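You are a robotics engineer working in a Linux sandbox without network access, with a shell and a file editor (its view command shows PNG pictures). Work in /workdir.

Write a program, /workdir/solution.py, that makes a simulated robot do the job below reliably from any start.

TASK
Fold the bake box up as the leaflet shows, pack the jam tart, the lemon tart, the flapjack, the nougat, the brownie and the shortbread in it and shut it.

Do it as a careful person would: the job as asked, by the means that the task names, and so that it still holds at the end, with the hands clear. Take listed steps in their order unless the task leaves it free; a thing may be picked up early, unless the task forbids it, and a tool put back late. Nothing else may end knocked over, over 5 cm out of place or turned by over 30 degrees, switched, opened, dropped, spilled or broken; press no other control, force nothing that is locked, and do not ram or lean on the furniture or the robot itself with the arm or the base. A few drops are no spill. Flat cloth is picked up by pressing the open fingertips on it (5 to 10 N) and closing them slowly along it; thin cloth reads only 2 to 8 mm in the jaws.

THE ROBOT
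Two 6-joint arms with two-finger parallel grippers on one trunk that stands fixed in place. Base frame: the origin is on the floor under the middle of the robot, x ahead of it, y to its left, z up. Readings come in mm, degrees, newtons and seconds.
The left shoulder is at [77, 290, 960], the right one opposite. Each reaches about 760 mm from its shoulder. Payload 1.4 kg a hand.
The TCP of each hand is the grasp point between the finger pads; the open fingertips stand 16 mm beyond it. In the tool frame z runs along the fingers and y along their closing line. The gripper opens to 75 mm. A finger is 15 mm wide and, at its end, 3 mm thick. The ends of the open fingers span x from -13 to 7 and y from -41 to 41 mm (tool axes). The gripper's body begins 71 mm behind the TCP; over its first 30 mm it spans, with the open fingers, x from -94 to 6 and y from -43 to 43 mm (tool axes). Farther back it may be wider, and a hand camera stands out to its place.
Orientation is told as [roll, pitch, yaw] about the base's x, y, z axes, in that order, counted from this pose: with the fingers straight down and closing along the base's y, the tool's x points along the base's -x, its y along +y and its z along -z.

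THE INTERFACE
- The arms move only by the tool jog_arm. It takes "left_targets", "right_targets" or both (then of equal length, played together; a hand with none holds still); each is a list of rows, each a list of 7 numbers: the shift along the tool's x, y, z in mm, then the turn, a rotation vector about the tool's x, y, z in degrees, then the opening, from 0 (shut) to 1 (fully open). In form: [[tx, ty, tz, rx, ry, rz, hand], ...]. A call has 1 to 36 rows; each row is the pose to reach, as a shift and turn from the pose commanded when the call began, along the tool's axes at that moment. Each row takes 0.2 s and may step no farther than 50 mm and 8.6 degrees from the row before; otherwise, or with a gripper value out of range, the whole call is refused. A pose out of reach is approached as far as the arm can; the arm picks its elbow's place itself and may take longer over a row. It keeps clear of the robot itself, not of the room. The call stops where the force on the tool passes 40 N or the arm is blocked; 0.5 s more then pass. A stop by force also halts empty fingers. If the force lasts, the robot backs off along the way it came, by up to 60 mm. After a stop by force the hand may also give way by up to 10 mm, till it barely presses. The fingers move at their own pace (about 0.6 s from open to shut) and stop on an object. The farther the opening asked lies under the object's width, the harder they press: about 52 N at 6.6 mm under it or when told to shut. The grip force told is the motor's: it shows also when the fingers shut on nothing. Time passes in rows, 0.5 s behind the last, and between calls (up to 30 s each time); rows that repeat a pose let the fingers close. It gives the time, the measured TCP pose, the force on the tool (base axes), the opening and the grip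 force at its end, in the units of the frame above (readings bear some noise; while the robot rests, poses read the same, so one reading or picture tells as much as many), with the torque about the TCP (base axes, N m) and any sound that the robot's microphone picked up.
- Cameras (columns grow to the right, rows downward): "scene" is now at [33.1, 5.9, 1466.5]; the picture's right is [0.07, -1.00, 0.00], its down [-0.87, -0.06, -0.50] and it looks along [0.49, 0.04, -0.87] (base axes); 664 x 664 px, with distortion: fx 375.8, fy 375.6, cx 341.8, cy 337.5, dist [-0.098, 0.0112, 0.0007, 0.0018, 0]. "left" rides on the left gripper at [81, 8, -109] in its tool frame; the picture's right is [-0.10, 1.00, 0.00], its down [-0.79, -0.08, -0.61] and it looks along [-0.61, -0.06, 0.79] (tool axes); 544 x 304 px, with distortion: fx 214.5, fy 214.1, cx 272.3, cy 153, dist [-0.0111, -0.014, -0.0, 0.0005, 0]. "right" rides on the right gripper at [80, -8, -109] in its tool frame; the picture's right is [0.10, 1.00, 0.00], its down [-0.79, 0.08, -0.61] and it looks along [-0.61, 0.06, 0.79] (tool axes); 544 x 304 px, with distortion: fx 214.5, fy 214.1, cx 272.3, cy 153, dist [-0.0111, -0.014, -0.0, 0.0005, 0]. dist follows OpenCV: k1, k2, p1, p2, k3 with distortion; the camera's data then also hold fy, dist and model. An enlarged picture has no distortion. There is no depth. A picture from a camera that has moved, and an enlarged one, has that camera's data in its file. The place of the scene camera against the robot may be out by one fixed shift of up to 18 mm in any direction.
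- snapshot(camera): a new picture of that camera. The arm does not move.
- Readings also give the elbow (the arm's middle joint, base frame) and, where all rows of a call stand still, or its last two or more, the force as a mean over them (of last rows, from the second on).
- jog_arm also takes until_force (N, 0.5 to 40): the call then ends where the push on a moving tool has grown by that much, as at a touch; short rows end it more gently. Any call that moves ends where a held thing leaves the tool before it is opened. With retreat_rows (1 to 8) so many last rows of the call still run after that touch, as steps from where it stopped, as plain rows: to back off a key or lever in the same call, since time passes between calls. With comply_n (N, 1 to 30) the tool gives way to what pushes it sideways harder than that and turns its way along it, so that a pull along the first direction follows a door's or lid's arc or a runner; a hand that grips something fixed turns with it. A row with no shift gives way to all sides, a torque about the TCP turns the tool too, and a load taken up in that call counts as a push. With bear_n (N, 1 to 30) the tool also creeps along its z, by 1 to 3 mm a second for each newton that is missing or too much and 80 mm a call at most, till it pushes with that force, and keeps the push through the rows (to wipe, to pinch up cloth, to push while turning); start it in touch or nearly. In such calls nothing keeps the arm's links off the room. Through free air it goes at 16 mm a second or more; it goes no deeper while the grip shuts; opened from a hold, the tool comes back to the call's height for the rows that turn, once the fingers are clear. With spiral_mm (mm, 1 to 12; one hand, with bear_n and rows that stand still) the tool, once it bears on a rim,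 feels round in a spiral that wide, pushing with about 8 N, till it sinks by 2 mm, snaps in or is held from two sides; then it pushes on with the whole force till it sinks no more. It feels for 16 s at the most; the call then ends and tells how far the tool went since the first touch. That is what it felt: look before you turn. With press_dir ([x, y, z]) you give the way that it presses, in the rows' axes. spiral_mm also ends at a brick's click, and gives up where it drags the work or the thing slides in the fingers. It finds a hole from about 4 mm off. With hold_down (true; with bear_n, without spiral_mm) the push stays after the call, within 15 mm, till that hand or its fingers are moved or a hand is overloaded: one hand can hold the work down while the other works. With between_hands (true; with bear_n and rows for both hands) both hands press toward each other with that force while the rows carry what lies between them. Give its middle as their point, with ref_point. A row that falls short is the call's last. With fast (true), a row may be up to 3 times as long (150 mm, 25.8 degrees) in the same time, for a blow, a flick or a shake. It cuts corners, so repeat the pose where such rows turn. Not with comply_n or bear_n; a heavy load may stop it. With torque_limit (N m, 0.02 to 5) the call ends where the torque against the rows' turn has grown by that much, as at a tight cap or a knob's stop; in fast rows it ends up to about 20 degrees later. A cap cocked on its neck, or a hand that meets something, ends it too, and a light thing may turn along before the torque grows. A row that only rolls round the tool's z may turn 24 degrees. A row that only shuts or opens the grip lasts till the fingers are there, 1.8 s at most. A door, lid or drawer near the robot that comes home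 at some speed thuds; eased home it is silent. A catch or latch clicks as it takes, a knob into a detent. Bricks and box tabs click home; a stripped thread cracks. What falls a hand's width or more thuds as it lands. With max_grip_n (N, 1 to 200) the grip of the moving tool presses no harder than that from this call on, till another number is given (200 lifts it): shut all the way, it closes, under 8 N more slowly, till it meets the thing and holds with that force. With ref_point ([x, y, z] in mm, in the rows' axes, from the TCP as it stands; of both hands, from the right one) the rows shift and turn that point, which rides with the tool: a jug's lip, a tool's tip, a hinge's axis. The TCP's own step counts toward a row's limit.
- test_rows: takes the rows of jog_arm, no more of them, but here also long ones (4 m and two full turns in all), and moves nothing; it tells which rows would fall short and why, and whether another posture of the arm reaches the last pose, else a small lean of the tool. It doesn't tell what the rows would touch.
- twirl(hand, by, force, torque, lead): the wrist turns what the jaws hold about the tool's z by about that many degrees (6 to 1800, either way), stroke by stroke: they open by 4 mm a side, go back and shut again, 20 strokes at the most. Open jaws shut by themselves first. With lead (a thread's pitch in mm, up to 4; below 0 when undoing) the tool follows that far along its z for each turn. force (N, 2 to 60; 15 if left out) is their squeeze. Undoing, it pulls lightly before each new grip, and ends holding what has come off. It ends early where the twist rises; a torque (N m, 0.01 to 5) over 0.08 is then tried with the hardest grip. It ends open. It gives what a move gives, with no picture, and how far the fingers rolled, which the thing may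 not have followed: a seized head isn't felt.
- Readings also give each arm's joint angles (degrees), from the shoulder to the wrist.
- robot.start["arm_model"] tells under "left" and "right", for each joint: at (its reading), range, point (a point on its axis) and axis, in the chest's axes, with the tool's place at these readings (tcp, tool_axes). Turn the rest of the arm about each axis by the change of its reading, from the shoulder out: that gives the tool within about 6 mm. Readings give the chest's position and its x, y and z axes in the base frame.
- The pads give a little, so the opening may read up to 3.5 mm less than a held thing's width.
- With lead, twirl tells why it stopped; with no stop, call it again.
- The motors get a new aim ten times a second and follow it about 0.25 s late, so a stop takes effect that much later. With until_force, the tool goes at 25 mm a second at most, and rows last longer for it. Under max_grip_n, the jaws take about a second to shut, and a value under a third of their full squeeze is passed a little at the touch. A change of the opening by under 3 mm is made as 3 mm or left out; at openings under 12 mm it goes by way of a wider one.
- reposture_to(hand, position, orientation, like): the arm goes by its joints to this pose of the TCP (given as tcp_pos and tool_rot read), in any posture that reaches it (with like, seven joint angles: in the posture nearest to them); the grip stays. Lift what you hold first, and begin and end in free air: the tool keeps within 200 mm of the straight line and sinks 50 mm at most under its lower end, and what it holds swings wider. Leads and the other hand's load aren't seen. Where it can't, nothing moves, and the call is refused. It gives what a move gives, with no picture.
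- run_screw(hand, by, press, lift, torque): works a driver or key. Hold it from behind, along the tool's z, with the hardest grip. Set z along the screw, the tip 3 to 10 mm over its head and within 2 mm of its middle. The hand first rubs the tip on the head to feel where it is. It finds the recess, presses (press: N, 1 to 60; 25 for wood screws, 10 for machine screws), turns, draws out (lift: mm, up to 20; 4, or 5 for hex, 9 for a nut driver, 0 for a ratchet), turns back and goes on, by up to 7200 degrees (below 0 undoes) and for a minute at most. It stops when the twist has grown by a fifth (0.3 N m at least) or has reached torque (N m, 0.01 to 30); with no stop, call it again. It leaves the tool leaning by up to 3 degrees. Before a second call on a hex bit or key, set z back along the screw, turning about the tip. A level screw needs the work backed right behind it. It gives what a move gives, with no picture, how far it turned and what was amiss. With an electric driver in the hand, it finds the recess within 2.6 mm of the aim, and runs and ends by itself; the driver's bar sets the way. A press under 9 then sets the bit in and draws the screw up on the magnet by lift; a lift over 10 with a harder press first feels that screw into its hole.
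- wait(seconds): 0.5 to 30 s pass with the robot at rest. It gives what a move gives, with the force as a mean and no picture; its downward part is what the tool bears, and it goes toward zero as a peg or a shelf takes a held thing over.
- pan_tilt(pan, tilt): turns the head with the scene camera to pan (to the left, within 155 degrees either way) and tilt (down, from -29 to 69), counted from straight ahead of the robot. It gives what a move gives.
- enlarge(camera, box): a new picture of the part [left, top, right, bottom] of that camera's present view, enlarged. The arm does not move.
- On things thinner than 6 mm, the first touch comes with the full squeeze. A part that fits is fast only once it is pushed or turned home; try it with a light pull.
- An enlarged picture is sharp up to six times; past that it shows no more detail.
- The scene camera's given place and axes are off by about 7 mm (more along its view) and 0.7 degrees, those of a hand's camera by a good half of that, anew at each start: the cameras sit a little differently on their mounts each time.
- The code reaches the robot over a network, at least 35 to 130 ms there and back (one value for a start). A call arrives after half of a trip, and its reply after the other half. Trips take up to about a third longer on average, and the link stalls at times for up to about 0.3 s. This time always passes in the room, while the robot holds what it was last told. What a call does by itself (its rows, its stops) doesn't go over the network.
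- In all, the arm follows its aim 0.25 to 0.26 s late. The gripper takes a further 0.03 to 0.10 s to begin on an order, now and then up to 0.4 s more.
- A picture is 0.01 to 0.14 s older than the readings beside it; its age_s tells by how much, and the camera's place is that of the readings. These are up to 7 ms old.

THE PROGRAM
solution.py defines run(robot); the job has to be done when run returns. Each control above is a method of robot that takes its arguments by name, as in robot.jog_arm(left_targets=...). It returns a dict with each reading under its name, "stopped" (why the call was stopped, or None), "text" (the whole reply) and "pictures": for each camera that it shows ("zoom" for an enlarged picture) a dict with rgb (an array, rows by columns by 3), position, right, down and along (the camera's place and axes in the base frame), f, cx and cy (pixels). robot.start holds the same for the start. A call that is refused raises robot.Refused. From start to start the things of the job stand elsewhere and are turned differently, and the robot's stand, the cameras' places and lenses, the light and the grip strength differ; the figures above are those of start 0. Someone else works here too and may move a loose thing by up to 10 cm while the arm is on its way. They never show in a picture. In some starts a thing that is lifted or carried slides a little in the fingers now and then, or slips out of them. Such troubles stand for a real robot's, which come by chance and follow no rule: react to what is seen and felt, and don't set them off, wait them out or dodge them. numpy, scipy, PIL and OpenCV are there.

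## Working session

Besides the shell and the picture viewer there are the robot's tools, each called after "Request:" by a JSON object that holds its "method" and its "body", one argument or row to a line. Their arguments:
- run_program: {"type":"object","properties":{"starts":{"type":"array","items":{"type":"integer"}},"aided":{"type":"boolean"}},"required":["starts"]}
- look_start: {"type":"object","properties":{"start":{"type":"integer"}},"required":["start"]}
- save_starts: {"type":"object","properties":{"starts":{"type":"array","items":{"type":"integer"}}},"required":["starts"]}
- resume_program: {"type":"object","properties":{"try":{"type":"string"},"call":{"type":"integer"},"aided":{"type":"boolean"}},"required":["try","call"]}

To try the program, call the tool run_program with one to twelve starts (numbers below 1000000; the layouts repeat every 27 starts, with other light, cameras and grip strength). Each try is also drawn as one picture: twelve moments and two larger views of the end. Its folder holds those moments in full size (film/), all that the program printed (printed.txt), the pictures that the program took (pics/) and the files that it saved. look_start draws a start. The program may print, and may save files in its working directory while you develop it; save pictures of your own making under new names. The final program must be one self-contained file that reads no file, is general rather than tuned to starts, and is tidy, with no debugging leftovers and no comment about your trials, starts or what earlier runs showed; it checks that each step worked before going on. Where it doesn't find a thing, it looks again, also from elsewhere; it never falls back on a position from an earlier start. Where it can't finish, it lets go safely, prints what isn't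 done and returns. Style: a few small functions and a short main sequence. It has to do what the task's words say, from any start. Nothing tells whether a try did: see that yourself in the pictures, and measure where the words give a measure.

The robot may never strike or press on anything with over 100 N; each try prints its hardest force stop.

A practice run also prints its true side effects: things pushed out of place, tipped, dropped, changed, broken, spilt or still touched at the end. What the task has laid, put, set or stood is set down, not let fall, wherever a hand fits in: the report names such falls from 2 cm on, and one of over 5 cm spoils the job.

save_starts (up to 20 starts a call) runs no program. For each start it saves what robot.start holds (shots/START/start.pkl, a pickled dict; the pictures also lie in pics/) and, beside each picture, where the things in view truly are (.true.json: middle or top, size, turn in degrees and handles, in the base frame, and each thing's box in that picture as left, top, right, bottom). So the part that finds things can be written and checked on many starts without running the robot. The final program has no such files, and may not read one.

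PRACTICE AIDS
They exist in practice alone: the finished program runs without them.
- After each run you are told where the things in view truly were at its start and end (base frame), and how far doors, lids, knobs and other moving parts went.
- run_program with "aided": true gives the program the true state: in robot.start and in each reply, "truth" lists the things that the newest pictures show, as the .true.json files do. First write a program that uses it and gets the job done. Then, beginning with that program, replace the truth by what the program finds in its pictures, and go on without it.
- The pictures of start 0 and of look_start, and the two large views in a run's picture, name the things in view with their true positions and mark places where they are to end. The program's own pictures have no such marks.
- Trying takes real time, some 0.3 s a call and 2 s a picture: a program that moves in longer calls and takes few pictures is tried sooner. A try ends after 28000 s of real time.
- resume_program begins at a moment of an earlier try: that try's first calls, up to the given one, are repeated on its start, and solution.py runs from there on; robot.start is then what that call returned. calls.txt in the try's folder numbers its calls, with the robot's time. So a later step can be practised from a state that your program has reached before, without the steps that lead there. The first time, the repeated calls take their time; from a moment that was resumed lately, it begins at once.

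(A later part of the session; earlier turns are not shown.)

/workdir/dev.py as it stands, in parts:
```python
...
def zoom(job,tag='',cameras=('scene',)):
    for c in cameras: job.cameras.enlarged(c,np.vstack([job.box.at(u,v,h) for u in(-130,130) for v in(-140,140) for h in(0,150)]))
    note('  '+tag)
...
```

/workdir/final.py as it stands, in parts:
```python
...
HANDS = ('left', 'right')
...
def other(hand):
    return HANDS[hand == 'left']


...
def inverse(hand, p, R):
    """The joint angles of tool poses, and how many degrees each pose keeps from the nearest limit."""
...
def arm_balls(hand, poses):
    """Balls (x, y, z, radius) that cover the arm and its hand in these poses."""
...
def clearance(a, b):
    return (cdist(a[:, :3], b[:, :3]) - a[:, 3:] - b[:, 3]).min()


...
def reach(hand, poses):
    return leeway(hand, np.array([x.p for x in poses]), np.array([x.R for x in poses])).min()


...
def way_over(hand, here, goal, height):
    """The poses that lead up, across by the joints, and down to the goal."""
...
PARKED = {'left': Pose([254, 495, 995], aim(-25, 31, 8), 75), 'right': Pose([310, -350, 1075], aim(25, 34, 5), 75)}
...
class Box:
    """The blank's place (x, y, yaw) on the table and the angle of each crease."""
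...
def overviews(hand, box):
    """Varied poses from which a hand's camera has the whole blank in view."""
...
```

```bash
cd /workdir; cat src/a_arm.py
```

```text
import contextlib
import copy
import itertools
import math
import re
from typing import NamedTuple

import cv2
import numpy as np
from scipy.ndimage import gaussian_filter, map_coordinates
from scipy.optimize import least_squares
from scipy.spatial import ConvexHull
from scipy.spatial.distance import cdist
from scipy.spatial.transform import Rotation

# Lengths are in mm, angles in degrees, forces in newtons.
HANDS = ('left', 'right')
SHOULDER = {'left': np.array([60, 300, 960.0]), 'right': np.array([60, -300, 960.0])}
LIMITS = np.array([[-140, -88, 24, -88, -88, -118], [140, 118, 175, 88, 88, 118]])
STIFFNESS = np.array([80, 80, 80, 10, 10, 10]) * 1000.0
LEVERS = np.array([400, 400, 350, 220, 170, 60])
FRICTION = np.array([0.17, 0.45, 0.4, 0.3, 0.27, 0.25])
DOWN = np.diag([-1.0, 1.0, -1.0])
X, Y, UP = np.eye(3)
TIP = np.array([-2, 0, 15.5])
TABLE, CARD = 740.0, 2.8


class Trouble(Exception):
    """A step cannot go on."""


def other(hand):
    return HANDS[hand == 'left']


def unit(v):
    return v / np.linalg.norm(v, axis=-1, keepdims=True)


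def turn(axis, angle):
    """The rotation matrices about an axis, for one angle or an array of them."""
    x, y, z = axis
    K = np.array([[0, -z, y], [z, 0, -x], [-y, x, 0]]) / np.sqrt(x * x + y * y + z * z)
    a = np.radians(angle)[..., None, None]
    return np.eye(3) + np.sin(a) * K + (1 - np.cos(a)) * (K @ K)


def spun(vector):
    return Rotation.from_rotvec(vector, degrees=True).as_matrix()


def spin_of(R):
    return Rotation.from_matrix(R).as_rotvec(degrees=True)


def polar(a, b, angle):
    return a * np.cos(np.radians(angle)) + b * np.sin(np.radians(angle))


def aim(azimuth, tilt, roll):
    """The fingers point down, lean by tilt toward azimuth, and are rolled about themselves."""
    return turn(UP, azimuth) @ turn(-Y, tilt) @ turn(UP, roll) @ DOWN


def chain(hand, q):
    """The joints' places and axes, the TCP and the tool's axes at these joint angles."""
    p, R, points, axes = SHOULDER[hand], np.eye(3), [], []
    for axis, angle, link in zip((UP, Y, Y, Y, UP, X), q - [0, 0, 90, 0, 0, 0],
                                 ((20, 0, 0), (0, 0, 264), (245, 0, 60), (74, 0, 0), (0, 0, 0), (166.3, 0, -44))):
        points.append(p)
        axes.append(R @ axis)
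        R = R @ turn(axis, angle)
        p = p + R @ link
    return np.array(points), np.array(axes), p, R @ turn(Y, 90)


def forward(hand, q):
    return chain(hand, q)[2:]


def inverse(hand, p, R):
    """The joint angles of tool poses, and how many degrees each pose keeps from the nearest limit."""
    w = p - 166.3 * R[..., 2] - 44 * R[..., 0] - SHOULDER[hand]
    azimuth = np.degrees(np.arctan2(w[..., 1], w[..., 0]))
    R = turn(UP, -azimuth) @ R
    yaw = np.degrees(np.arcsin(np.clip(R[..., 1, 2], -1, 1)))
    pitch = np.arctan2(-R[..., 0, 2], -R[..., 2, 2]) + np.pi / 2
    r, h = np.hypot(w[..., 0], w[..., 1]) - 20 - 74 * np.cos(pitch), w[..., 2] + 74 * np.sin(pitch)
    d, a, b = np.minimum(np.hypot(r, h), 514.1), 264.0, 252.2
    shoulder = 90 - np.degrees(np.arctan2(h, r) + np.arccos(np.clip((a * a + d * d - b * b) / (2 * a * d), -1, 1)))
    elbow = 193.76 - np.degrees(np.arccos(np.clip((a * a + b * b - d * d) / (2 * a * b), -1, 1)))
    pitch = np.degrees(pitch)
    M = np.swapaxes(turn(Y, pitch) @ turn(UP, yaw) @ turn(Y, 90), -1, -2) @ R
    roll = np.degrees(np.arctan2(M[..., 1, 0], M[..., 0, 0]))
    q = np.stack([azimuth, shoulder, elbow, pitch - shoulder - elbow + 90, yaw, roll], -1)
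    return q, np.minimum(np.minimum(q - LIMITS[0], LIMITS[1] - q).min(-1), a + b - np.hypot(r, h))


class Pose:
    """A hand's true pose and opening, with the force that it is to exert at a point."""

    def __init__(self, point, R, gap, force=(0, 0, 0), tool_point=TIP):
        self.point, self.R, self.gap, self.force = np.array(point, float), R, gap, np.array(force, float)
        self.p, self.extra = self.point - R @ tool_point, np.zeros(6)

    def shifted(self, by, gap=None):
        return Pose(self.p + self.R @ TIP + by, self.R, self.gap if gap is None else gap)

    def finger(self, sign):
        return self.p + self.R @ (TIP + sign * self.gap / 2 * Y)

    def hull(self):
        """Points all over the hand and its camera."""
        return (HAND + self.gap / 2 * np.outer(FINGER_SIDE, Y)) @ self.R.T + self.p


def hand_shape():
    """Points on the shut hand in the tool's axes, and the way each goes as it opens."""
    points = []
    for z, x0, thick in ((15.5, -8, 3.5), (5, -15, 5), (-5, -22, 7), (-17, -31, 10), (-30, -42, 14), (-42, -52, 19), (-55, -68, 25)):
        points += [(x, s * y, z, s) for x in np.linspace(x0, 5, 2 - x0 // 20) for s in (-1, 1) for y in (0, thick)]
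    points += [(x, y, z, 0) for x in np.linspace(-94, 6, 5) for y in np.linspace(-55, 55, 5) for z in (-72, -100)]
    points += [(-44 + 32 * np.cos(a), 32 * np.sin(a), z, 0) for a in np.arange(6) * np.pi / 3 for z in (-130, -160, -190)]
    points += [(88 + x, y, -118 + z, 0) for x in (-17, 17) for y in (-22, 22) for z in (-17, 17)]
    points += [(x, 0, -149 + 0.3 * x, 0) for x in (10, 40)]
    return np.array(points)[:, :3], np.array(points)[:, 3]


HAND, FINGER_SIDE = hand_shape()
CORNERS = np.array([*itertools.product((-94, 6), (-55, 55), (-72, -100)), *itertools.product([105], (-22, 22), (-101, -135)), TIP])


def arm_balls(hand, poses):
    """Balls (x, y, z, radius) that cover the arm and its hand in these poses."""
    balls = []
    for pose in poses:
        joints = chain(hand, inverse(hand, pose.p, pose.R)[0])[0]
        line = np.vstack([np.linspace(joints[1], joints[2], 5), np.linspace(joints[2], joints[3], 6), joints[4]])
        balls += [np.c_[line, [66] * 5 + [50] * 7], np.c_[pose.hull(), np.full(len(HAND), 3)]]
    return np.vstack(balls)


def arm_parts(hand, pose):
    """Groups of points whose outlines cover the arm in a picture."""
    hull, (joints, axes) = pose.hull(), chain(hand, inverse(hand, pose.p, pose.R)[0])[:2]
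    ball = 62 * np.vstack([np.eye(3), -np.eye(3), unit(np.array(list(itertools.product((-1, 1), repeat=3))))])
    kink = 0.73 * joints[2] + 0.27 * joints[3] + 0.18 * np.cross(joints[3] - joints[2], axes[2])
    links = [np.vstack([end + ball for end in ends]) for ends in (joints[1:3], [kink, *joints[2:4]], joints[3:5])]
    return [hull[FINGER_SIDE == 1], hull[FINGER_SIDE == -1], hull[(FINGER_SIDE == 0) & (HAND[:, 0] < 8)], hull[HAND[:, 0] > 8]] + links


def clearance(a, b):
    return (cdist(a[:, :3], b[:, :3]) - a[:, 3:] - b[:, 3]).min()


def leeway(hand, p, R):
    """How far tool poses keep from the joints' limits and from the board that the arms stand on."""
    x, z = (R[..., k, :] @ CORNERS.T + p[..., k, None] for k in (0, 2))
    return np.minimum(inverse(hand, p, R)[1], 0.8 * np.maximum(x - 182, z - 888).min(-1))


def reach(hand, poses):
    return leeway(hand, np.array([x.p for x in poses]), np.array([x.R for x in poses])).min()


def in_steps(stations, step):
    """The rows (place, axes, opening) that lead from the first station through the others, slowly near the table."""
    rows = []
    for (p0, R0, g0), (p1, R1, g1) in zip(stations, stations[1:]):
        spin, most = spin_of(R0.T @ R1), min(step, 14 if min(p0[2], p1[2]) < TABLE + 70 else 45)
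        n = int(max(np.linalg.norm(p1 - p0) / most, np.linalg.norm(spin) / min(8, step))) + 1
        rows += [(p0 + t * (p1 - p0), R0 @ spun(t * spin), g0 + t * (g1 - g0)) for t in np.arange(1, n + 1) / n]
    return rows


def way_over(hand, here, goal, height):
    """The poses that lead up, across by the joints, and down to the goal."""
    def raised(pose, most=np.inf):
        high = pose.shifted(np.clip(TABLE + height - pose.point[2], 0, most) * UP)
        home = unit((SHOULDER[hand] - high.p) * [1, 1, 0])
        for _ in range(15):
            if inverse(hand, high.p, high.R)[0][2] >= LIMITS[0, 2] + 3:
                break
            high = high.shifted(8 * home)
        return high
    start, end = (inverse(hand, pose.p, pose.R)[0] for pose in (raised(here), raised(goal)))
    across = [forward(hand, q) for q in np.linspace(start, end, int(np.abs(start - end).max() / 7) + 2)]
    return [raised(here, 60), raised(here)] + [raised(Pose(p + R @ TIP, R, goal.gap)) for p, R in across[1:]] + [raised(goal, 60), goal]


class Arms:
    """Moves the hands by true poses: it allows for the joints' zero errors and for their give under load."""

    def __init__(self, robot):
        self.robot, self.reply = robot, robot.start
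        self.zero = {h: np.zeros(6) for h in HANDS}
        self.laden, self.clicks = False, 0
        self.lose_track()

    def lose_track(self):
        """At the start and after a stop, only the readings tell what the arms were last told."""
        self.told = {h: (*self.read(h), self.gap(h)) for h in HANDS}
        self.trail = {h: self.joints(h) - self.zero[h] for h in HANDS}
        self.unsure = set(HANDS)

    def read(self, hand):
        R = Rotation.from_euler('xyz', self.reply[hand + '_tool_rot'], degrees=True).as_matrix() @ DOWN
        return np.array(self.reply[hand + '_tcp_pos'], float), R

    def gap(self, hand):
        return self.reply[hand + '_finger_gap']

    def joints(self, hand):
        return inverse(hand, *self.read(hand))[0] + self.zero[hand]

    def pose(self, hand):
        p, R = forward(hand, self.joints(hand))
        return Pose(p + R @ TIP, R, self.gap(hand))

    def posture(self, hand, pose):
        """The joint angles for a pose. Where the wrist does not bend so far, the fingertips still go to their place."""
        q, (low, high) = inverse(hand, pose.p, pose.R)[0], (0.985 * LIMITS + self.zero[hand])[:, 3:]
        for _ in range(3):
            if np.any((q[3:] < low) | (q[3:] > high)):
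                R = forward(hand, np.r_[q[:3], np.clip(q[3:], low, high)])[1]
                q = inverse(hand, pose.point + R @ pose.R.T @ (pose.p - pose.point), R)[0]
        return q

    def command(self, hand, pose):
        q = self.posture(hand, pose)
        points, axes = chain(hand, q)[:2]
        give = np.degrees(np.cross(axes, pose.point - points) @ pose.force / STIFFNESS)
        q = q - self.zero[hand]
        self.trail[hand] = np.clip(self.trail[hand], q - FRICTION, q + FRICTION)
        return (*forward(hand, np.clip(2 * q - self.trail[hand] + give + pose.extra, *0.985 * LIMITS)), pose.gap)

    def move(self, hand, way, step=30.0, **options):
        """Goes through these poses, by at most step mm in a row. A slip of card or a row that falls short does not end it."""
        rows = in_steps([self.told[hand]] + [self.command(hand, pose) for pose in way], step)
        while rows:
            due, rows = len(rows), in_steps([self.told[hand]] + rows, step)
            count, (p0, R0, _) = math.ceil(len(rows) / math.ceil(len(rows) / 36)), self.told[hand]
            targets = [[*map(float, R0.T @ (p - p0)), *map(float, spin_of(R0.T @ R)), float(np.clip(g / 75, 0, 1))] for p, R, g in rows[:count]]
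            self.reply = self.robot.jog_arm(**{hand + '_targets': targets}, **options)
            self.told[hand], stop, short = rows[count - 1], self.reply['stopped'], self.reply['text'].partition('out of reach')[2]
            self.clicks += self.reply['text'].count('click')
            if stop or short:
                self.lose_track()
                note('STOP ' + (stop or short[30:].split(chr(10))[0])[:90], hand)
                lost = self.laden and (self.gap(hand) < 12 or self.reply[hand + '_finger_force'] < 0.3)
                if stop and (lost or 'left the tool' not in stop):
                    self.laden &= not lost
                    raise Trouble(f'the {hand} arm was stopped: {stop}')
                count = int(re.search(r'row (\d+)', f'{stop or short} row {count}')[1])
                self.anchor(hand)
            rows = rows[max(count, len(rows) - due + 1):]

    def follow(self, hand, way, most=8.0, extra=np.zeros(6), tries=1, **options):
        """Goes pose by pose, and makes up for what the soft joints lag with up to so much more force."""
        for pose in way:
            for _ in range(tries):
                pose.extra = extra
                self.move(hand, [pose], 14, **options)
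                extra = extra + 0.8 * (self.posture(hand, pose) - self.joints(hand))
                extra = extra / max(1, np.abs(np.radians(extra) * STIFFNESS / LEVERS).max() / most)
                if np.linalg.norm(self.pose(hand).p - pose.p) < 7:
                    break
        return extra

    def travel(self, hand, goal, height=130):
        """Goes to the goal over the top of things, and slowly where it is low."""
        way = way_over(hand, self.pose(hand).shifted(0 * UP, self.told[hand][2]), goal, height)
        idle = arm_balls(other(hand), [self.pose(other(hand))])
        room = [clearance(arm_balls(hand, [pose]), idle) for pose in way]
        if min(room) < min(8, room[0] - 3):
            raise Trouble(f'the other arm is in the way of the {hand} one')
        self.move(hand, way, 45)

    def park(self, *hands):
        for hand in hands:
            if np.linalg.norm(self.pose(hand).p - PARKED[hand].p) > 30:
                self.travel(hand, PARKED[hand])
            if hand in self.unsure:
                self.anchor(hand)

    def anchor(self, hand):
        """Rows count from the pose last commanded, which only an absolute move makes known."""
        p, R = self.told[hand][:2]
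        self.reply = self.robot.reposture_to(hand=hand, position=p.tolist(), like=list(self.reply[hand + '_joint angles']),
                                             orientation=Rotation.from_matrix(R @ DOWN).as_euler('xyz', degrees=True).tolist())
        self.unsure.discard(hand)

    def wait(self, seconds):
        self.reply = self.robot.wait(seconds=seconds)


# From here the hands' cameras overlook the box, and the arms hide nothing from the head.
PARKED = {'left': Pose([254, 495, 995], aim(-25, 31, 8), 75), 'right': Pose([310, -350, 1075], aim(25, 34, 5), 75)}
```

```bash
cd /workdir; cat src/h_job.py
```

```text
TRIES = 5


class Job:
    """The robot, what it knows of the box, the table and the pastries, and the hand that holds the box down."""

    def __init__(self, robot):
        self.robot, self.arms = robot, Arms(robot)
        self.cameras = Cameras(self.arms)
        self.box = self.table = self.held = None
        self.food, self.packed, self.creases_at_work, self.locked = {}, {}, (), []
        self.styles, self.failed = [], []

    def survey(self):
        """Parks the arms and measures the box's place and its creases with all three cameras."""
        self.clear(*HANDS)
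        for box, *spans in ((self.box,), (self.box, 132, 38), (self.box.but(place=(430, 150, 0)), 264, 180)):
            if spans:
                box = match([self.cameras.enlarged('scene', self.table.grid[self.table.top > 0])], box, SLACK[:9], (), *spans)[1]
            views = self.cameras.watch(box)
            seen, box = match(views, box, SLACK, self.creases_at_work, 36, 8)
            if agreement(seen, box) > 0.65:
                doubted = [name for name in box.loose() if name not in self.locked and agreement(seen, box, [name]) < 0.45]
                seen, box = match_creases(seen, box, SLACK, doubted[:2])
                keep('survey', views, self.box, seen, box, [*self.creases_at_work, *doubted])
                self.box = box.but(dict.fromkeys(self.locked, 90))
                return
            keep('survey', views, self.box, seen, box, self.creases_at_work)
        raise Trouble('the box is not to be seen')

    def suppose(self, name, angle):
        """Tells the next survey at which angle a crease should be now."""
        self.box = self.box.but({name: self.box.angles[name] + angle - self.box.bend(name)})

    def expect(self, name, least):
        if self.box.bend(name) < least:
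            raise Trouble(f'the {name} does not stay folded')

    def find_food(self, *names):
        """The spots of the pastries in sight. Where the head does not see the named ones, it looks farther, and then the hands do."""
        self.clear(*HANDS)
        packed = {name: np.r_[self.box.at(*slot), 0] for name, slot in self.packed.items()}
        near = np.vstack([level_grid(spot[:3], 125, 125) for spot in [*self.food.values(), self.box.at(0, 0)]])
        for camera, grid in [('scene', near)] * bool(self.food) + [(camera, level_grid((450, 0, TABLE), 400, 200)) for camera in CAMERAS]:
            view = self.cameras.enlarged(camera, grid.reshape(-1, 3))
            found = find_food(view, self.table.on_top, self.food, packed)
            keep('food', view, found, self.food)
            if set(names) <= set(found):
                self.food |= found
                return found
        raise Trouble(f'the {names[0]} is not to be seen')

    def look_at_food(self, hand, name):
        """Finds a pastry anew from the hand above it, and gives the way from there to the camera."""
        view, was = balanced(self.cameras.whole(hand)), self.food[name]
        score, spot = fit_pastry(view, name, fit_pastry(view, name, was, 39)[1], 9)
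        keep('food', view, {name: spot}, was)
        if score < -0.08 or np.abs(spot - was)[:2].max() > 36:
            raise Trouble(f'the {name} is not where it was')
        self.food = {n: there + (spot - was) * [1, 1, 0, 0] for n, there in self.food.items()} | {name: spot}
        return unit(view.eye - spot[:3] - 10 * UP)

    def hover(self, hand, pose):
        """Brings a hand to rest straight above the pose, clear of the box, and checks that the box is still there."""
        self.arms.travel(hand, pose.shifted(max(20, TABLE + 68 - pose.point[2]) * UP), self.box.height() + 50)
        self.check_box()

    def check_box(self):
        view = self.cameras.enlarged('scene', self.box.footprint())
        keep('check', [view], self.box, agreement([view], self.box, reach=5))
        if support([view], self.box, reach=5).sum() < -25:
            raise Trouble('the box is not where it was')

    def hold(self, hand, style):
        pin = pin_pose(self.box, *style)
        self.hover(hand, pin)
        self.held = hand, pin
        self.arms.move(hand, [pin.shifted(height * UP) for height in (8, 4, 0, -3)] + [pin], 12)

    def clear(self, *hands):
        """Takes these hands off the box and out of the way; the one that holds it goes last."""
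        holder, pin = self.held or (None, None)
        self.arms.park(*(hand for hand in hands if hand != holder))
        if holder in hands:
            self.held = None
            self.arms.move(holder, [pin.shifted(0 * UP), pin.shifted(30 * UP)], 12)
            self.arms.park(holder)

    def slide(self, shift, hand, style):
        """Slides and turns the box by so much (x, y, yaw)."""
        keys = slide_work(self.box).keys
        way = [keys(self.box.but(place=on), *style) for on in np.linspace(self.box.place, self.box.place + shift, 12)]
        self.hover(hand, way[0][0])
        self.arms.move(hand, way[0][:1] * 3 + way[0][1:] * 6, 12, max_grip_n=15)
        if style[0] in SIDES and not 1 < self.arms.gap(hand) < 6:
            raise Trouble('the fingers do not close on the side wall')
        self.arms.move(hand, [poses[1] for poses in way + way[-1:]], 12)
        note('  slid', hand)
        self.box, last = self.box.but(place=self.box.place + shift), way[-1][0].shifted(0 * UP)
        self.arms.move(hand, [last] * 3 + [last.shifted(55 * UP)], 14)
        self.survey()

    def plan(self, work, *creases):
        """A good plan for the work on these creases. Where that needs it, the box is slid to a better place first."""
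        self.clear(*HANDS)
        work.shun(self.failed)
        self.creases_at_work, plan = (), plan_here(work, self.box, self.table)
        for _ in range(6):
            score, move = plan_move(work, self.box, self.table) if plan[0] < 14 else (plan[0], None)
            if score < max(plan[0] + 4, -6):
                break
            note('plan %.0f -> %.0f %s' % (plan[0], score, move))
            self.slide(*move)
            plan = plan_here(work, self.box, self.table)
        note('plan %.0f %s %s %s' % plan)
        if plan[0] < -6:
            raise Trouble('no hand reaches the box there')
        self.creases_at_work, self.styles = creases, plan[2:]
        return plan[1:]

    def stage(self, work, *creases):
        """Plans the work, and has the other hand pin the box where the work asks for that."""
        hand, style, pin = self.plan(work, *creases)
        if work.helper:
            self.hold(other(hand), pin)
        return hand, style

    def let_go(self):
        for hand in HANDS:
            self.arms.move(hand, [self.arms.pose(hand).shifted(0 * UP, min(75, self.arms.gap(hand) + 16))] * 3)
        self.clear(*HANDS)

    def do(self, step, *details):
        """Takes a step. After trouble the hands let go, the box is looked at afresh and the step is taken again.
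        Styles that keep ending in trouble give way to others."""
        self.failed = []
        for again in range(TRIES):
            try:
                if again:
                    self.let_go()
                    if self.box:
                        self.survey()
                note('== %s %s' % (step.__name__, details))
                return step(self, *details)
            except (Trouble, self.robot.Refused) as trouble:
                reason = trouble
                self.failed += self.styles * bool(again)
                note('TROUBLE %s' % trouble)
        raise Trouble(reason)


def get_ready(job):
    """Finds the blank, calibrates the arms and cameras on it, and maps the table."""
    job.arms.park(*HANDS)
    for pan, tilt in ((6, 62), (22, 56), (-10, 66)):
        job.robot.pan_tilt(pan=pan, tilt=tilt)
        seen, blank = match([job.cameras.whole('scene')], Box((430, 150, 0)), (20, 20, 5, 0, 0, 15, 0.7, 0.7, 0), (), 264, 180)
        if agreement(seen, blank) > 0.7:
            break
    else:
        raise Trouble('the blank is not to be seen')
    blank, errors = calibration(list(sightings(job.cameras, blank)), blank)
    for hand, (zero, mount) in errors.items():
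        job.arms.zero[hand], job.cameras.mounts[hand] = zero, mount
        job.arms.move(hand, [PARKED[hand]])
    job.cameras.align(blank)
    job.box, job.table = blank, TableMap(job.cameras.parked['scene'], blank)
    job.find_food()


def easiest_first(job, work, names):
    names = list(names)
    while names:
        yield names.pop(np.argmax([plan_here(work(job.box, name), job.box, job.table)[0] for name in names]))


def steps(job):
    """The job's steps, in the leaflet's order."""
    yield get_ready,
    for side in easiest_first(job, flap_work, SIDES):
        yield fold_flap, side, 85
    for ear in easiest_first(job, ear_work, EARS):
        yield fold_ear, ear
    yield fold_flap, 'wall top', 38
    yield raise_front,
    for side in SIDES:
        yield square_side, side
    yield lock_front,
    for wing in easiest_first(job, flap_work, WINGS):
        yield fold_flap, wing, 86
    yield fold_flap, 'lid flap', 45
    yield raise_back,
    for pastry in FOOD:
        yield pack, pastry
    yield shut,


def run(robot):
    job = Job(robot)
    for step, *details in steps(job):
        try:
            job.do(step, *details)
        except Trouble as trouble:
            print('Not done from this step on:', step.__name__.replace('_', ' '), *details[:1], f'({trouble})')
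            with contextlib.suppress(Trouble, robot.Refused):
                job.let_go()
            return
```

```bash
cd /workdir; cat src/c_view.py
```

```text
CAMERAS = ('scene',) + HANDS
SLACK = np.r_[20, 20, 6, 0, 0, 1, 0.1, 0.1, 0, np.tile([2.5, 2.5, 2.5, 0.3, 0.3, 0.3], 2)]
BOARD = [level_grid((x, y, 880), 55, 55) for x in (5, 115) for y in range(-385, 386, 110)]


def mounted(view, mount):
    return view.moved(mount[:3], spun(mount[3:]), view.eye)


def match_camera(view, blank):
    """Fits a view to the blank, allowing for a camera that points some degrees off."""
    turned = [mounted(view, np.r_[0, 0, 0, spin @ view.axes]) for spin in level_grid(0, 4, 0.4).reshape(-1, 3)]
    turned.sort(key=lambda option: -support([option], blank, reach=3).sum())
    fits = [match([option], blank, (10, 10, 2, 0, 0, 8, 0.7, 0.7, 0), (), 24, 4) for option in turned[:3]]
    return max(fits, key=lambda fit: agreement(*fit))


class Cameras:
    """Takes pictures. It knows how far each camera sits off its given place, and how to trim that while the arms are parked."""

    def __init__(self, arms):
        self.arms, self.robot, self.parked = arms, arms.robot, {}
        self.mounts, self.trims = ({camera: np.zeros(6) for camera in CAMERAS} for _ in range(2))

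    def placed(self, camera, picture):
        """The view in a picture, without what the arms hide."""
        view = View(picture)
        if camera in HANDS:
            (p, R), pose = self.arms.read(camera), self.arms.pose(camera)
            view.in_tool = view.moved(-p, R.T, p)
            view.eye, view.axes = (getattr(mounted(view.in_tool, self.mounts[camera]).moved(pose.p, pose.R), key) for key in ('eye', 'axes'))
        view.blank_out(sum((arm_parts(hand, self.arms.pose(hand))[:3 if hand == camera else None] for hand in HANDS), BOARD))
        return view

    def whole(self, camera):
        self.arms.wait(0.5)
        return self.placed(camera, self.robot.snapshot(camera=camera)['pictures'][camera])

    def enlarged(self, camera, points):
        """The view of these points from the head or a parked hand."""
        pixels, size = self.parked[camera].project(points), np.array(self.parked[camera].white.shape[::-1])
        corner = np.clip(pixels.min(0) - 5, 0, size - 60)
        frame = np.r_[corner, np.clip(pixels.max(0) + 5, corner + 50, size - 1)].astype(int).tolist()
        return mounted(self.placed(camera, self.robot.enlarge(camera=camera, box=frame)['pictures']['zoom']), self.trims[camera])

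    def watch(self, box, cameras=CAMERAS):
        """Enlarged views of the box."""
        self.arms.wait(0.5)
        points = np.vstack([box.footprint() + 30 * way for way in (X, -X, Y, -Y, UP)])
        return [self.enlarged(camera, points) for camera in cameras]

    def align(self, blank):
        """Trims the parked cameras until they show the blank at its true place."""
        for camera in CAMERAS:
            self.parked[camera], self.trims[camera] = self.whole(camera), np.zeros(6)
            view, = self.watch(blank, [camera])
            (seen,), there = match_camera(view, blank)
            keep('align', [view], blank, [seen], there, ())
            if agreement([seen], there) < 0.7:
                raise Trouble('the blank has been moved')
            seen = seen.along_with(there, blank)
            self.trims[camera] = np.r_[seen.eye - view.eye, spin_of(seen.axes.T @ view.axes)]
            self.parked[camera] = mounted(self.parked[camera], self.trims[camera])


def overviews(hand, box):
    """Varied poses from which a hand's camera has the whole blank in view."""
    idle = arm_balls(other(hand), [PARKED[other(hand)]])
    for roll, lean, v in ((-75, 0, 100), (-20, 20, 20), (25, -10, 100), (80, 10, 20)):
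        target, options = box.at(0, v), []
        azimuth = np.degrees(np.arctan2(*(target - SHOULDER[hand])[1::-1]))
        for tilt, far, share in itertools.product(range(-30, 41, 10), range(300, 520, 40), (1, 0.6)):
            pose = Pose(target, aim(azimuth, tilt, share * roll), 75, tool_point=[80 - 0.61 * far, 0, 0.79 * far - 109]).shifted(0 * UP)
            room = min(reach(hand, [pose]), pose.hull()[:, 2].min() - TABLE - 60, 600 - pose.hull()[:, 0].max(),
                       clearance(arm_balls(hand, [pose]), idle) - 60, 14)
            options.append((5 * room - far / 10 - 0.3 * abs(tilt - lean) + 20 * share, pose))
        yield max(options, key=lambda option: option[0])[1]


APEXES = np.array([[5, -39.2, 16], [5, 39.2, 16]])


def fingertips(views):
    """Where the open fingers end in a hand's pictures: they alone are dark in all of them."""
    light = np.max([view.rgb[..., 0] for view in views], 0)
    tips = []
    for corner in views[0].in_tool.project(APEXES).astype(int) - 32:
        patch = cv2.resize(light[corner[1]:, corner[0]:][:64, :64], None, fx=4, fy=4)
        rows, columns = np.nonzero(patch < (np.percentile(patch, 2) + np.median(patch)) / 2)
        tips.append(corner + np.array([columns[rows < rows.min() + 6].mean(), rows.min() - 2]) / 4 - 0.375)
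    return np.array(tips)


def sightings(cameras, box):
    """Views of the blank from several poses of each hand, with the hand and its joints' readings."""
    for hand in HANDS:
        for pose in overviews(hand, box):
            cameras.arms.travel(hand, pose)
            yield cameras.whole(hand), hand, cameras.arms.joints(hand) - cameras.arms.zero[hand]
        cameras.arms.park(hand)


def calibration(sights, box):
    """The blank at its true place, and for each hand the joints' zero errors and the camera's mount."""
    tips = {hand: fingertips([view for view, h, _ in sights if h == hand]) for hand in HANDS}
    spread = np.r_[15, 15, 1, np.tile([1.2, 1.5, 1.5, 2.5, 2, 2.5, 6, 6, 6, 0.4, 0.4, 0.4], 2)]

    def unpacked(x):
        return box.but(place=box.place + x[:3]), dict(zip(HANDS, x[3:].reshape(2, 2, 6)))

    def expected(errors, view, hand, joints):
        return mounted(view.in_tool, errors[hand][1]).moved(*forward(hand, joints + errors[hand][0]))

    def misfit(x):
        (blank, errors), terms = unpacked(x), [x / spread]
        for sight, seen, there in fits:
            told, true = expected(errors, *sight), seen.along_with(there, blank)
            terms += [(true.eye - told.eye + 100 * (true.axes[2] - told.axes[2])) / 2, spin_of(true.axes.T @ told.axes) / 0.5]
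        return np.concatenate(terms + [(mounted(view.in_tool, errors[h][1]).project(APEXES) - tips[h]).ravel() / 1.4 for view, h, _ in sights])
    x, fits = np.zeros(27), []
    for span in (72, 54, 24):
        x = least_squares(misfit, x, x_scale=spread, loss='cauchy', f_scale=3).x
        (blank, errors), fits = unpacked(x), []
        for sight in sights:
            view = expected(errors, *sight)
            view.white = sight[0].white
            seen, there = match([view], blank, np.array([30, 30, 6, 0, 0, 20, 4, 4, 0]) * span / 72, (), span, span / 6)
            fits += [(sight, *seen, there)] * int(agreement(seen, there) > 0.78)
    if min(sum(sight[1] == hand for sight, _, _ in fits) for hand in HANDS) < 2:
        raise Trouble('a hand camera does not see the blank')
    x = least_squares(misfit, x, x_scale=spread, loss='cauchy', f_scale=3).x
    note('cal %s rms %.2f' % (len(fits), np.sqrt(np.mean(misfit(x)[27:] ** 2))))
    return unpacked(x)
```

```bash
cd /workdir; cat src/d_plan.py
```

```text
class Jaws:
    """Poses of a hand that closes across a crease. Tilt raises the outer finger; lean and along suit the arm's reach."""

    def __init__(self, box, name, sign, lean, along):
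        crease, self.out, _ = box.crease(name)
        self.sign, self.across = sign, np.cross(self.out, UP)
        self.foot = np.array([*crease[:2], TABLE]) + along * self.across
        self.level = turn(self.out, lean) @ np.column_stack([-sign * self.across, sign * self.out, -UP])
        self.sideways = self.across * (self.level[:, 2] @ self.across) / self.level[2, 2]

    def __call__(self, inward, height, tilt, gap, push=(0, 0), finger=-1, squeeze=0.0, share=0.0):
        """The inner (-1) or outer (1) fingertip lies so far inward of the crease and so high, and pushes (inward, down)."""
        pose = Pose(self.foot - inward * self.out + height * (UP + self.sideways), turn(self.across, tilt) @ self.level,
                    gap - squeeze, -push[0] * self.out - push[1] * UP, TIP + finger * self.sign * gap / 2 * Y)
        pose.point = pose.point - finger * share * gap * self.out
        return pose


def jaw_styles(alongs, leans=(-20, -10, 0, 10, 20)):
    return {(sign, lean, along): 0.4 * abs(lean) + 0.04 * abs(along) for sign in (1, -1) for lean in leans for along in alongs}


def room_round(pose, balls):
    """How far the hand keeps from these balls, and its body from what may lie on the table."""
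    hull = pose.hull()
    return min(clearance(np.c_[hull, np.full(len(hull), -1.5)], balls), hull[FINGER_SIDE == 0, 2].min() - TABLE - 22)


BULK = np.array([[-44, 0, -166, 60], [-44, 0, -86, 62], [88, 0, -118, 28], [-15, 0, -15, 35]])


class Work:
    """A hand's piece of work: its key poses in each style, the styles' costs, and the other hand's work that helps with it."""

    def __init__(self, box, keys, styles, touched, helper=None, hands=HANDS, berth=10):
        home = box.but(place=(0, 0, 0))
        walls, ways = home.balls(touched), [keys(home, *style) for style in styles]
        room = np.array([min(room_round(pose, walls) for pose in way) for way in ways])
        self.keys, self.styles, self.helper, self.hands = keys, list(styles), helper, hands
        self.costs = np.array(list(styles.values())) + 2 * np.maximum(0, berth - room)
        self.p, self.R = np.array([[x.p for x in way] for way in ways]), np.array([[x.R for x in way] for way in ways])
        self.feet = np.array([[x.point for x in way if x.force[2] < 0 and x.point[2] < TABLE + 5] or [home.at(0, 0)] for way in ways])
        self.bulk = np.array([[[*(x.p + x.R @ ball[:3]), ball[3]] for x in way for ball in BULK] for way in ways])
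        if helper:
            self.apart = np.array([[clearance(mine, theirs) for theirs in helper.bulk] for mine in self.bulk])

    def shun(self, failed):
        for work in filter(None, (self, self.helper)):
            work.costs += [5 * failed.count(style) for style in work.styles]

    def scores(self, hand, places, table):
        """How well the hand can work in each style with the box at each of the places. It needs the table under it where it
        presses down, and has to leave room for the other hand."""
        Z = turn(UP, places[:, 2])[:, None, None]
        p, feet = ((Z @ points[..., None])[..., 0] + places[:, None, None] * [1, 1, 0] for points in (self.p, self.feet))
        scores = np.minimum(leeway(hand, p, Z @ self.R).min(-1), np.minimum(table.on_top(feet[..., :2]).min(-1), 25)) - self.costs
        if self.helper:
            pairs = np.minimum(self.helper.scores(other(hand), places, table)[:, None], (self.apart - 15) / 1.5 - self.helper.costs)
            scores = np.minimum(scores, pairs.max(2) + 4) + 0.01 * scores
        return scores


def pin_pose(box, spot, yaw, tilt):
    """Both fingertips press the box down at the spot (u, v)."""
    return Pose(box.at(*spot, CARD), aim(box.place[2] + yaw, tilt, 0), 70, -23 * UP)


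def pin_work(box, spots):
    """The ways to pin the box at one of the spots, each of which has its cost."""
    styles = {(spot, yaw, tilt): cost + 0.12 * abs(tilt) for spot, cost in spots.items() for yaw in range(0, 360, 30)
              for tilt in (0, 15, 30, 42, -20) if abs(spot[0]) + 35 * abs(np.sin(np.radians(yaw))) < 80}
    return Work(box, lambda *style: [pin_pose(*style)], styles, (), berth=16)


def best_plan(work, box, table, hand, scores):
    """The plan (score, hand, style, the other hand's style) for the best of the styles, with the arms clear of each other."""
    style, helper = work.styles[scores.argmax()], work.helper
    if not helper:
        return scores.max(), hand, style, None
    keys, helps, best = work.keys(box, *style), helper.scores(other(hand), box.place[None], table)[0], (-99, None)
    busy = arm_balls(hand, keys + [keys[1].shifted(90 * UP)] + way_over(hand, PARKED[hand], keys[0], box.height() + 50)[-7::2])
    helps = np.minimum(helps, work.apart[scores.argmax()] / 1.5 - helper.costs)
    for i in np.argsort(-helps):
        if helps[i] <= max(best[0], -8):
            break
        room = clearance(arm_balls(other(hand), helper.keys(box, *helper.styles[i])), busy)
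        best = max(best, (min(helps[i], room - 25 - helper.costs[i]), helper.styles[i]), key=lambda b: b[0])
    return min(scores.max(), best[0] + 4), hand, style, best[1]


def plan_here(work, box, table):
    plans = [best_plan(work, box, table, hand, work.scores(hand, box.place[None], table)[0]) for hand in work.hands]
    return max(plans, key=lambda plan: plan[0])


def grip_work(box, sides):
    """The ways to take one of these side walls between the fingers."""
    def keys(box, side, sign, lean):
        astride = Jaws(box, side, sign, lean, 0)(-2 - 0.35 * (90 - box.angles[side]), 22, 0, 38, finger=0)
        return [astride, astride.shifted(0 * UP, 0)]
    styles = {(side, sign, lean): 0.15 * abs(lean) for side in sides for sign in (1, -1) for lean in (-30, -15, 0, 15, 30)}
    return Work(box, keys, styles, sides)


def push_work(box):
    """The ways to push the flat blank straight at its centre of weight, with both fingertips on the table against an edge."""
    def keys(box, heading, roll, tilt):
        yaw = box.place[2] + heading
        ahead, R = polar(X, Y, yaw), aim(yaw, tilt, roll)
        corner = max(([-8, 0, 15.5], [5, 0, 15.5]), key=lambda point: R @ point @ (0.2 * ahead - UP))
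        spot = box.at(*{0: (-138, 55), 90: (0, -175), 180: (138, 55), 270: (0, 305)}[heading])
        return [Pose(spot - away * ahead, R, 70, force * ahead - 5 * UP, np.array(corner)) for away, force in ((18, 0), (0, 2))]
    styles = {(heading, roll, tilt): 0.1 * abs(tilt) for heading in range(0, 360, 90) for roll in (0, 180) for tilt in range(-36, 37, 12)}
    return Work(box, keys, styles, (), berth=0)


def slide_work(box):
    """The box is slid by a side wall, or pushed while none stands."""
    sides = [side for side in SIDES if box.angles[side] > 70]
    return grip_work(box, sides) if sides else push_work(box)


def room_at(box, table, places):
    """Above 0 at the places where the box lies on the table, but for its very ends, and clear of all else."""
    points = box.but(place=(0, 0, 0)).footprint()
    spots = (points @ turn(UP, -places[:, 2]))[..., :2] + places[:, None, :2]
    return table.free(spots, 60, np.interp(points[:, 2] - TABLE, [3, 50], [23, -15])).min(1)


def slides(box, table):
    """The places that a few straight slides lead to, cheapest first: (cost, place, (shift, hand, style) of the first slide)."""
    size, step, grips = np.array([17, 21, 37]), np.array([20, 20, 10]), slide_work(box)
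    start = np.clip(np.rint((box.place - [250, 10, box.place[2] - 180]) / step), 0, size - 1)
    cells = np.array(list(np.ndindex(*size)))
    places = box.place + (cells - start) * step
    room = room_at(box, table, places)
    holds = np.full((len(places), 2, len(grips.styles)), -99, 'f4')
    for part in np.array_split(np.nonzero(room > min(0, room_at(box, table, box.place[None])[0] - 4))[0], 20):
        holds[part] = np.stack([grips.scores(hand, places[part], table) for hand in HANDS], 1)
    ends, pushed = np.nonzero((room > 0) & (holds.max((1, 2)) > 3))[0], grips.styles[0][0] not in SIDES

    def from_cell(cell):
        line = np.rint(np.linspace(cell, cells[ends], 9)).astype(int)
        worst = holds.reshape(*size, -1)[tuple(np.moveaxis(line, -1, 0))].min(0)
        shift = (cells[ends] - cell) * step
        if pushed:
            aheads = np.array([polar(X, Y, box.place[2] + heading) for heading, _, _ in grips.styles * 2])
            worst[np.linalg.norm(np.cross(shift[:, None] * [1, 1, 9], aheads), axis=2) > 0.2 * shift @ aheads.T] = -99
        cost = 1 + (0.03 if pushed else 0.012) * np.hypot(*shift[:, :2].T) + 0.02 * np.abs(shift[:, 2])
        return cost + np.interp(worst.max(1), [-4, 3, 14], [28, 11, 0], left=np.inf), worst.argmax(1)
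    (costs, grip), first, before = from_cell(start), np.arange(len(ends)), np.inf
    for most in (12, 20, 30):
        hubs, before = np.nonzero((costs < most) & (costs < before - 2))[0], np.where(costs < most, costs, np.inf)
        for hub in np.random.default_rng(0).permutation(hubs)[:2400 // holds[0].size]:
            total = costs[hub] + from_cell(cells[ends[hub]])[0]
            first[total < costs], costs = first[hub], np.minimum(costs, total)
    costs += 0.015 * np.hypot(*(places[ends, :2] - [380, 160]).T) + 0.03 * np.abs((places[ends, 2] + 195) % 360 - 180)
    hand, style = np.divmod(grip[first], len(grips.styles))
    return [(costs[i], places[ends[i]], (places[ends[first[i]]] - box.place, HANDS[hand[i]], grips.styles[style[i]]))
            for i in np.argsort(costs) if costs[i] < np.inf]


def plan_move(work, box, table):
    """The work's score at the best place that the box can be slid to, and the first slide on the way there."""
    options, tried, best = slides(box, table), [], (-999, -999, None)
    for batch in (options[i:i + 200] for i in range(0, len(options), 200)):
        costs, places = (np.array([option[k] for option in batch]) for k in (0, 1))
        if 25 - work.costs.min() - costs[0] < best[0] + 2:
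            break
        for hand in work.hands:
            scores = work.scores(hand, places, table)
            hopes = scores.max(1) - costs
            for i in np.argsort(-hopes):
                if hopes[i] > max(best[0] + 1, -25) and not any(hand == h and np.abs(places[i] - p).sum() < 35 for h, p in tried):
                    tried.append((hand, places[i]))
                    score = best_plan(work, box.but(place=places[i]), table, hand, scores[i])[0]
                    best = max(best, (score - costs[i], score, batch[i][2]), key=lambda b: b[0])
    return best[1:]
```

```bash
cd /workdir; cat my/mt.py; python3 - <<'E'
import glob,cv2,numpy as np
ims=[]
for s in [320,321,323,324,325,326,327,328,329,330,331]:
    f=sorted(glob.glob(f'runs/095_start{s}/pics/*zoom.png'))
    if not f: f=sorted(glob.glob(f'runs/095_start{s}/pics/*.png'))
    print(s,[x.split('/')[-1] for x in f[-4:]])
E
for s in 25 52 79 106 133 160 187 214 241 268 295; do ls -d runs/*_start$s 2>/dev/null; done
```

```text
import sys,cv2,numpy as np,glob
# mt.py run_start w cols n1 n2 ...  (picture numbers, or negative indices)
d=glob.glob('/workdir/runs/%03d_start%s'%(int(sys.argv[1].split(':')[0]),sys.argv[1].split(':')[1]))[0]; w=int(sys.argv[2]); c=int(sys.argv[3])
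al=sorted(glob.glob(d+'/pics/*.png'),key=lambda f:int(f.split('/')[-1].split('_')[0])); ims=[]
for t in sys.argv[4:]:
    f=al[int(t)] if t[0]=='-' else glob.glob(d+'/pics/%03d_*.png'%int(t))[0] if t.isdigit() else glob.glob(d+'/'+t)[0]
    im=cv2.imread(f); im=cv2.resize(im,(w,int(im.shape[0]*w/im.shape[1])),interpolation=cv2.INTER_AREA); cv2.putText(im,f.split('/')[-1][:-4],(3,14),0,.5,(0,255,0),1); ims.append(im)
rows=[]
for i in range(0,len(ims),c):
    r=ims[i:i+c]; h=max(x.shape[0] for x in r); r=np.hstack([np.pad(x,((0,h-x.shape[0]),(0,0),(0,0))) for x in r]); rows.append(np.pad(r,((0,0),(0,w*min(c,len(ims))-r.shape[1]),(0,0))))
cv2.imwrite('/workdir/my/v.jpg',np.vstack(rows),[cv2.IMWRITE_JPEG_QUALITY,90])
320 ['885_zoom.png', '918_zoom.png', '919_zoom.png', '920_zoom.png']
321 ['869_zoom.png', '903_zoom.png', '904_zoom.png', '905_zoom.png']
323 ['828_zoom.png', '862_zoom.png', '863_zoom.png', '864_zoom.png']
324 ['877_zoom.png', '911_zoom.png', '912_zoom.png', '913_zoom.png']
325 ['812_zoom.png', '846_zoom.png', '847_zoom.png', '848_zoom.png']
326 ['808_zoom.png', '842_zoom.png', '843_zoom.png', '844_zoom.png']
327 ['794_zoom.png', '828_zoom.png', '829_zoom.png', '830_zoom.png']
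328 ['906_zoom.png', '940_zoom.png', '941_zoom.png', '942_zoom.png']
329 ['829_zoom.png', '863_zoom.png', '864_zoom.png', '865_zoom.png']
330 ['828_zoom.png', '862_zoom.png', '863_zoom.png', '864_zoom.png']
331 ['911_zoom.png', '945_zoom.png', '946_zoom.png', '947_zoom.png']
runs/063_start25
runs/073_start52
runs/079_start160
runs/086_start214
runs/086_start241
```

```bash
cd /workdir; cat lib.py | head -60; cat > my/t322.py <<'E'
import sys; sys.path.insert(0,'/workdir')
from final import *
np.set_printoptions(precision=0,suppress=True)
for place in [(348,329,-21),(338,345,-21),(360,345,-21),(335,315,-21),(362,315,-21)]:
    box=Box(place); print(place)
    for hand in HANDS:
        here=PARKED[hand]; idle=arm_balls(other(hand),[PARKED[other(hand)]])
        for pose in list(overviews(hand,box))+[PARKED[hand]]:
            way=way_over(hand,here,pose,130)
            room=[clearance(arm_balls(hand,[p]),idle) for p in way]
            print('  ',hand,pose.p,inverse(hand,pose.p,pose.R)[0],'reach %.0f'%reach(hand,[pose]),'room min %.0f end %.0f'%(min(room),room[-1]))
            here=pose
E
python3 my/t322.py
```

```text
import json
import numpy as np
import cv2
from scipy.spatial.transform import Rotation as Rot
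np.set_printoptions(precision=1, suppress=True, linewidth=200)

DOWN = np.diag([-1.0, 1.0, -1.0])
HANDS = ('left', 'right')
TABLE = 740.0


def rot(axis, deg):
    axis = np.asarray(axis, float)
    return Rot.from_rotvec(np.radians(deg) * axis / np.linalg.norm(axis)).as_matrix()


def rx(d): return rot([1, 0, 0], d)
def ry(d): return rot([0, 1, 0], d)
def rz(d): return rot([0, 0, 1], d)


def aim(azimuth=0, tilt=0, roll=0):
    """Fingers lean by tilt toward azimuth; roll turns the hand about them (seen from above, counter-clockwise)."""
    return rz(azimuth) @ ry(-tilt) @ rz(roll) @ DOWN


def rpy(R):
    return Rot.from_matrix(R @ DOWN.T).as_euler('xyz', degrees=True)


def from_rpy(a):
    return Rot.from_euler('xyz', a, degrees=True).as_matrix() @ DOWN


def rotvec(R):
    return np.degrees(Rot.from_matrix(R).as_rotvec())


def ik(hand, p, R):
    """Joint angles (azimuth, shoulder, elbow, pitch, yaw, roll) and the least distance to a joint's limit."""
    base = np.array([60, 300 if hand == 'left' else -300, 960.0])
    w = p - 166.3 * R[:, 2] - 44 * R[:, 0] - base
    az = np.degrees(np.arctan2(w[1], w[0]))
    Rl = rz(-az) @ R
    z = Rl[:, 2]
    yaw = np.degrees(np.arcsin(np.clip(z[1], -1, 1)))
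    pitch = np.degrees(np.arctan2(-z[2], z[0]))
    if pitch < -90: pitch += 360
    r = np.hypot(w[0], w[1]) - 20 - 74 * np.cos(np.radians(pitch))
    h = w[2] + 74 * np.sin(np.radians(pitch))
    d = np.hypot(r, h)
    a, b = 264.0, 252.2
    if d > a + b - 1e-6:
        return np.zeros(6), -(d - a - b) - 10
    j2 = 90 - np.degrees(np.arctan2(h, r) + np.arccos((a * a + d * d - b * b) / (2 * a * d)))
    j4 = 180 - np.degrees(np.arccos((a * a + b * b - d * d) / (2 * a * b))) + 13.76
    j5 = pitch - (j2 + j4 - 90)
    M = (ry(pitch) @ rz(yaw) @ ry(90)).T @ Rl
    roll = np.degrees(np.arctan2(M[1, 0], M[0, 0]))
    q = np.array([az, j2, j4, j5, yaw, roll])
(348, 329, -21)
   left [324. 506. 868.] [ 30.  19. 109.  52.   0.  85.] reach 33 room min 458 end 482
   left [234. 364. 849.] [ 15. -13. 146.  37.  -1.  26.] reach 22 room min 432 end 437
   left [334. 357. 882.] [ 17.  23. 102.  65.  -1. -29.] reach 23 room min 432 end 477
   left [332. 241. 863.] [ -5.  -2. 135.  37.   2. -94.] reach 24 room min 419 end 419
   left [ 245.  499. 1007.] [ 57.  -2. 101.  77. -31.  73.] reach 11 room min 419 end 458
   right [173. 256. 831.] [77. 45. 85. 10. -7. 54.] reach -30 room min 4 end 26
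   right [246. 214. 849.] [69. 61. 43. 56. -1. 23.] reach 16 room min 4 end 85
   right [350. 164. 853.] [ 59.  47.  70.  33.   3. -31.] reach 46 room min 76 end 159
   right [428. 206. 867.] [ 57.  62.  42.  46.   4. -88.] reach 16 room min 159 end 204
   right [ 301. -355. 1087.] [-22. -17.  97.  76.  24. -46.] reach 12 room min 203 end 458
(338, 345, -21)
   left [309. 519. 868.] [ 34.  18. 110.  52.   0.  85.] reach 33 room min 458 end 483
   left [223. 372. 849.] [ 19. -14. 147.  37.  -1.  26.] reach 22 room min 426 end 432
   left [328. 370. 882.] [ 20.  22. 103.  65.  -1. -29.] reach 23 room min 426 end 478
   left [328. 256. 863.] [ -2.  -3. 136.  37.   2. -94.] reach 24 room min 431 end 431
   left [ 245.  499. 1007.] [ 57.  -2. 101.  77. -31.  73.] reach 11 room min 432 end 458
   right [195. 292. 817.] [75. 55. 69. 16. -5. 51.] reach -41 room min 11 end 24
   right [235. 188. 869.] [69. 51. 57. 52. -1. 14.] reach 31 room min 11 end 84
   right [345. 179. 853.] [ 61.  50.  65.  35.   3. -30.] reach 41 room min 82 end 148
   right [436. 196. 892.] [ 55.  60.  40.  50.   6. -90.] reach 13 room min 148 end 215
   right [ 301. -355. 1087.] [-22. -17.  97.  76.  24. -46.] reach 12 room min 215 end 458
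(360, 345, -21)
   left [333. 520. 868.] [ 32.  22. 104.  54.   0.  84.] reach 34 room min 458 end 482
   left [245. 374. 849.] [ 17.  -9. 143.  36.  -1.  25.] reach 30 room min 435 end 441
   left [348. 372. 882.] [ 18.  26.  97.  67.  -1. -29.] reach 21 room min 435 end 478
   left [349. 256. 863.] [ -1.   1. 132.  37.   2. -93.] reach 25 room min 440 end 440
   left [ 245.  499. 1007.] [ 57.  -2. 101.  77. -31.  73.] reach 11 room min 441 end 458
   right [243. 319. 804.] [72. 68. 47. 25. -4. 50.] reach -38 room min 16 end 54
   right [236. 204. 871.] [69. 56. 48. 57. -1. 24.] reach 23 room min 16 end 76
   right [360. 180. 853.] [ 59.  53.  60.  38.   3. -30.] reach 36 room min 74 end 162
   right [443. 171. 870.] [ 53.  47.  76.  18.   8. -89.] reach 29 room min 162 end 237
   right [ 301. -355. 1087.] [-22. -17.  97.  76.  24. -46.] reach 12 room min 235 end 458
(335, 315, -21)
   left [313. 494. 868.] [ 30.  15. 113.  51.   0.  85.] reach 33 room min 458 end 481
   left [221. 355. 849.] [ 13. -16. 149.  38.  -1.  26.] reach 22 room min 430 end 434
   left [319. 344. 882.] [ 15.  20. 107.  64.  -1. -29.] reach 24 room min 430 end 477
   left [315. 228. 863.] [ -8.  -5. 138.  38.   3. -94.] reach 24 room min 400 end 400
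   left [ 245.  499. 1007.] [ 57.  -2. 101.  77. -31.  73.] reach 11 room min 400 end 458
   right [253. 321. 814.] [70. 77. 24. 49. -2. 49.] reach -25 room min 35 end 35
   right [234. 199. 849.] [69. 54. 56. 50. -1. 23.] reach 16 room min 41 end 85
   right [339. 150. 853.] [ 60.  43.  77.  30.   3. -31.] reach 53 room min 76 end 156
   right [417. 192. 867.] [ 57.  56.  55.  40.   4. -88.] reach 30 room min 156 end 202
   right [ 301. -355. 1087.] [-22. -17.  97.  76.  24. -46.] reach 12 room min 201 end 458
(362, 315, -21)
   left [342. 495. 868.] [ 27.  20. 106.  53.   0.  85.] reach 33 room min 458 end 481
   left [248. 356. 849.] [ 12. -10. 144.  36.  -1.  26.] reach 28 room min 438 end 442
   left [345. 346. 882.] [ 14.  25.  99.  66.  -1. -29.] reach 22 room min 438 end 476
   left [341. 229. 863.] [ -7.   1. 132.  37.   2. -93.] reach 25 room min 411 end 411
   left [ 245.  499. 1007.] [ 57.  -2. 101.  77. -31.  73.] reach 11 room min 412 end 458
   right [220. 284. 852.] [73. 64. 41. 46. -4. 52.] reach 5 room min 22 end 33
   right [257. 203. 849.] [67. 58. 49. 54. -1. 23.] reach 16 room min 22 end 98
   right [358. 151. 853.] [ 58.  46.  73.  32.   3. -31.] reach 49 room min 91 end 172
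   right [439. 190. 867.] [ 55.  59.  48.  43.   4. -88.] reach 22 room min 172 end 218
   right [ 301. -355. 1087.] [-22. -17.  97.  76.  24. -46.] reach 12 room min 218 end 458
```

```bash
cd /workdir; cat > my/ends.py <<'E'
import sys,glob,cv2,numpy as np
ims=[]
for d in sorted(glob.glob('/workdir/runs/%03d_start*'%int(sys.argv[1]))):
    al=sorted(glob.glob(d+'/pics/*.png'),key=lambda f:int(f.split('/')[-1].split('_')[0]))
    row=[]
    for f in (al[-3],al[-1]):
        im=cv2.imread(f); s=min(260/im.shape[1],230/im.shape[0]); im=cv2.resize(im,None,fx=s,fy=s,interpolation=cv2.INTER_AREA)
        row.append(np.pad(im,((0,230-im.shape[0]),(0,260-im.shape[1]),(0,0))))
    im=np.hstack(row); cv2.putText(im,d.split('start')[1],(3,16),0,.6,(0,255,0),2); ims.append(im)
while len(ims)%3: ims.append(0*ims[0])
cv2.imwrite('/workdir/my/v.jpg',np.vstack([np.hstack(ims[i:i+3]) for i in range(0,len(ims),3)]),[cv2.IMWRITE_JPEG_QUALITY,90])
E
python3 my/ends.py 95
```

```text
(no output)
```

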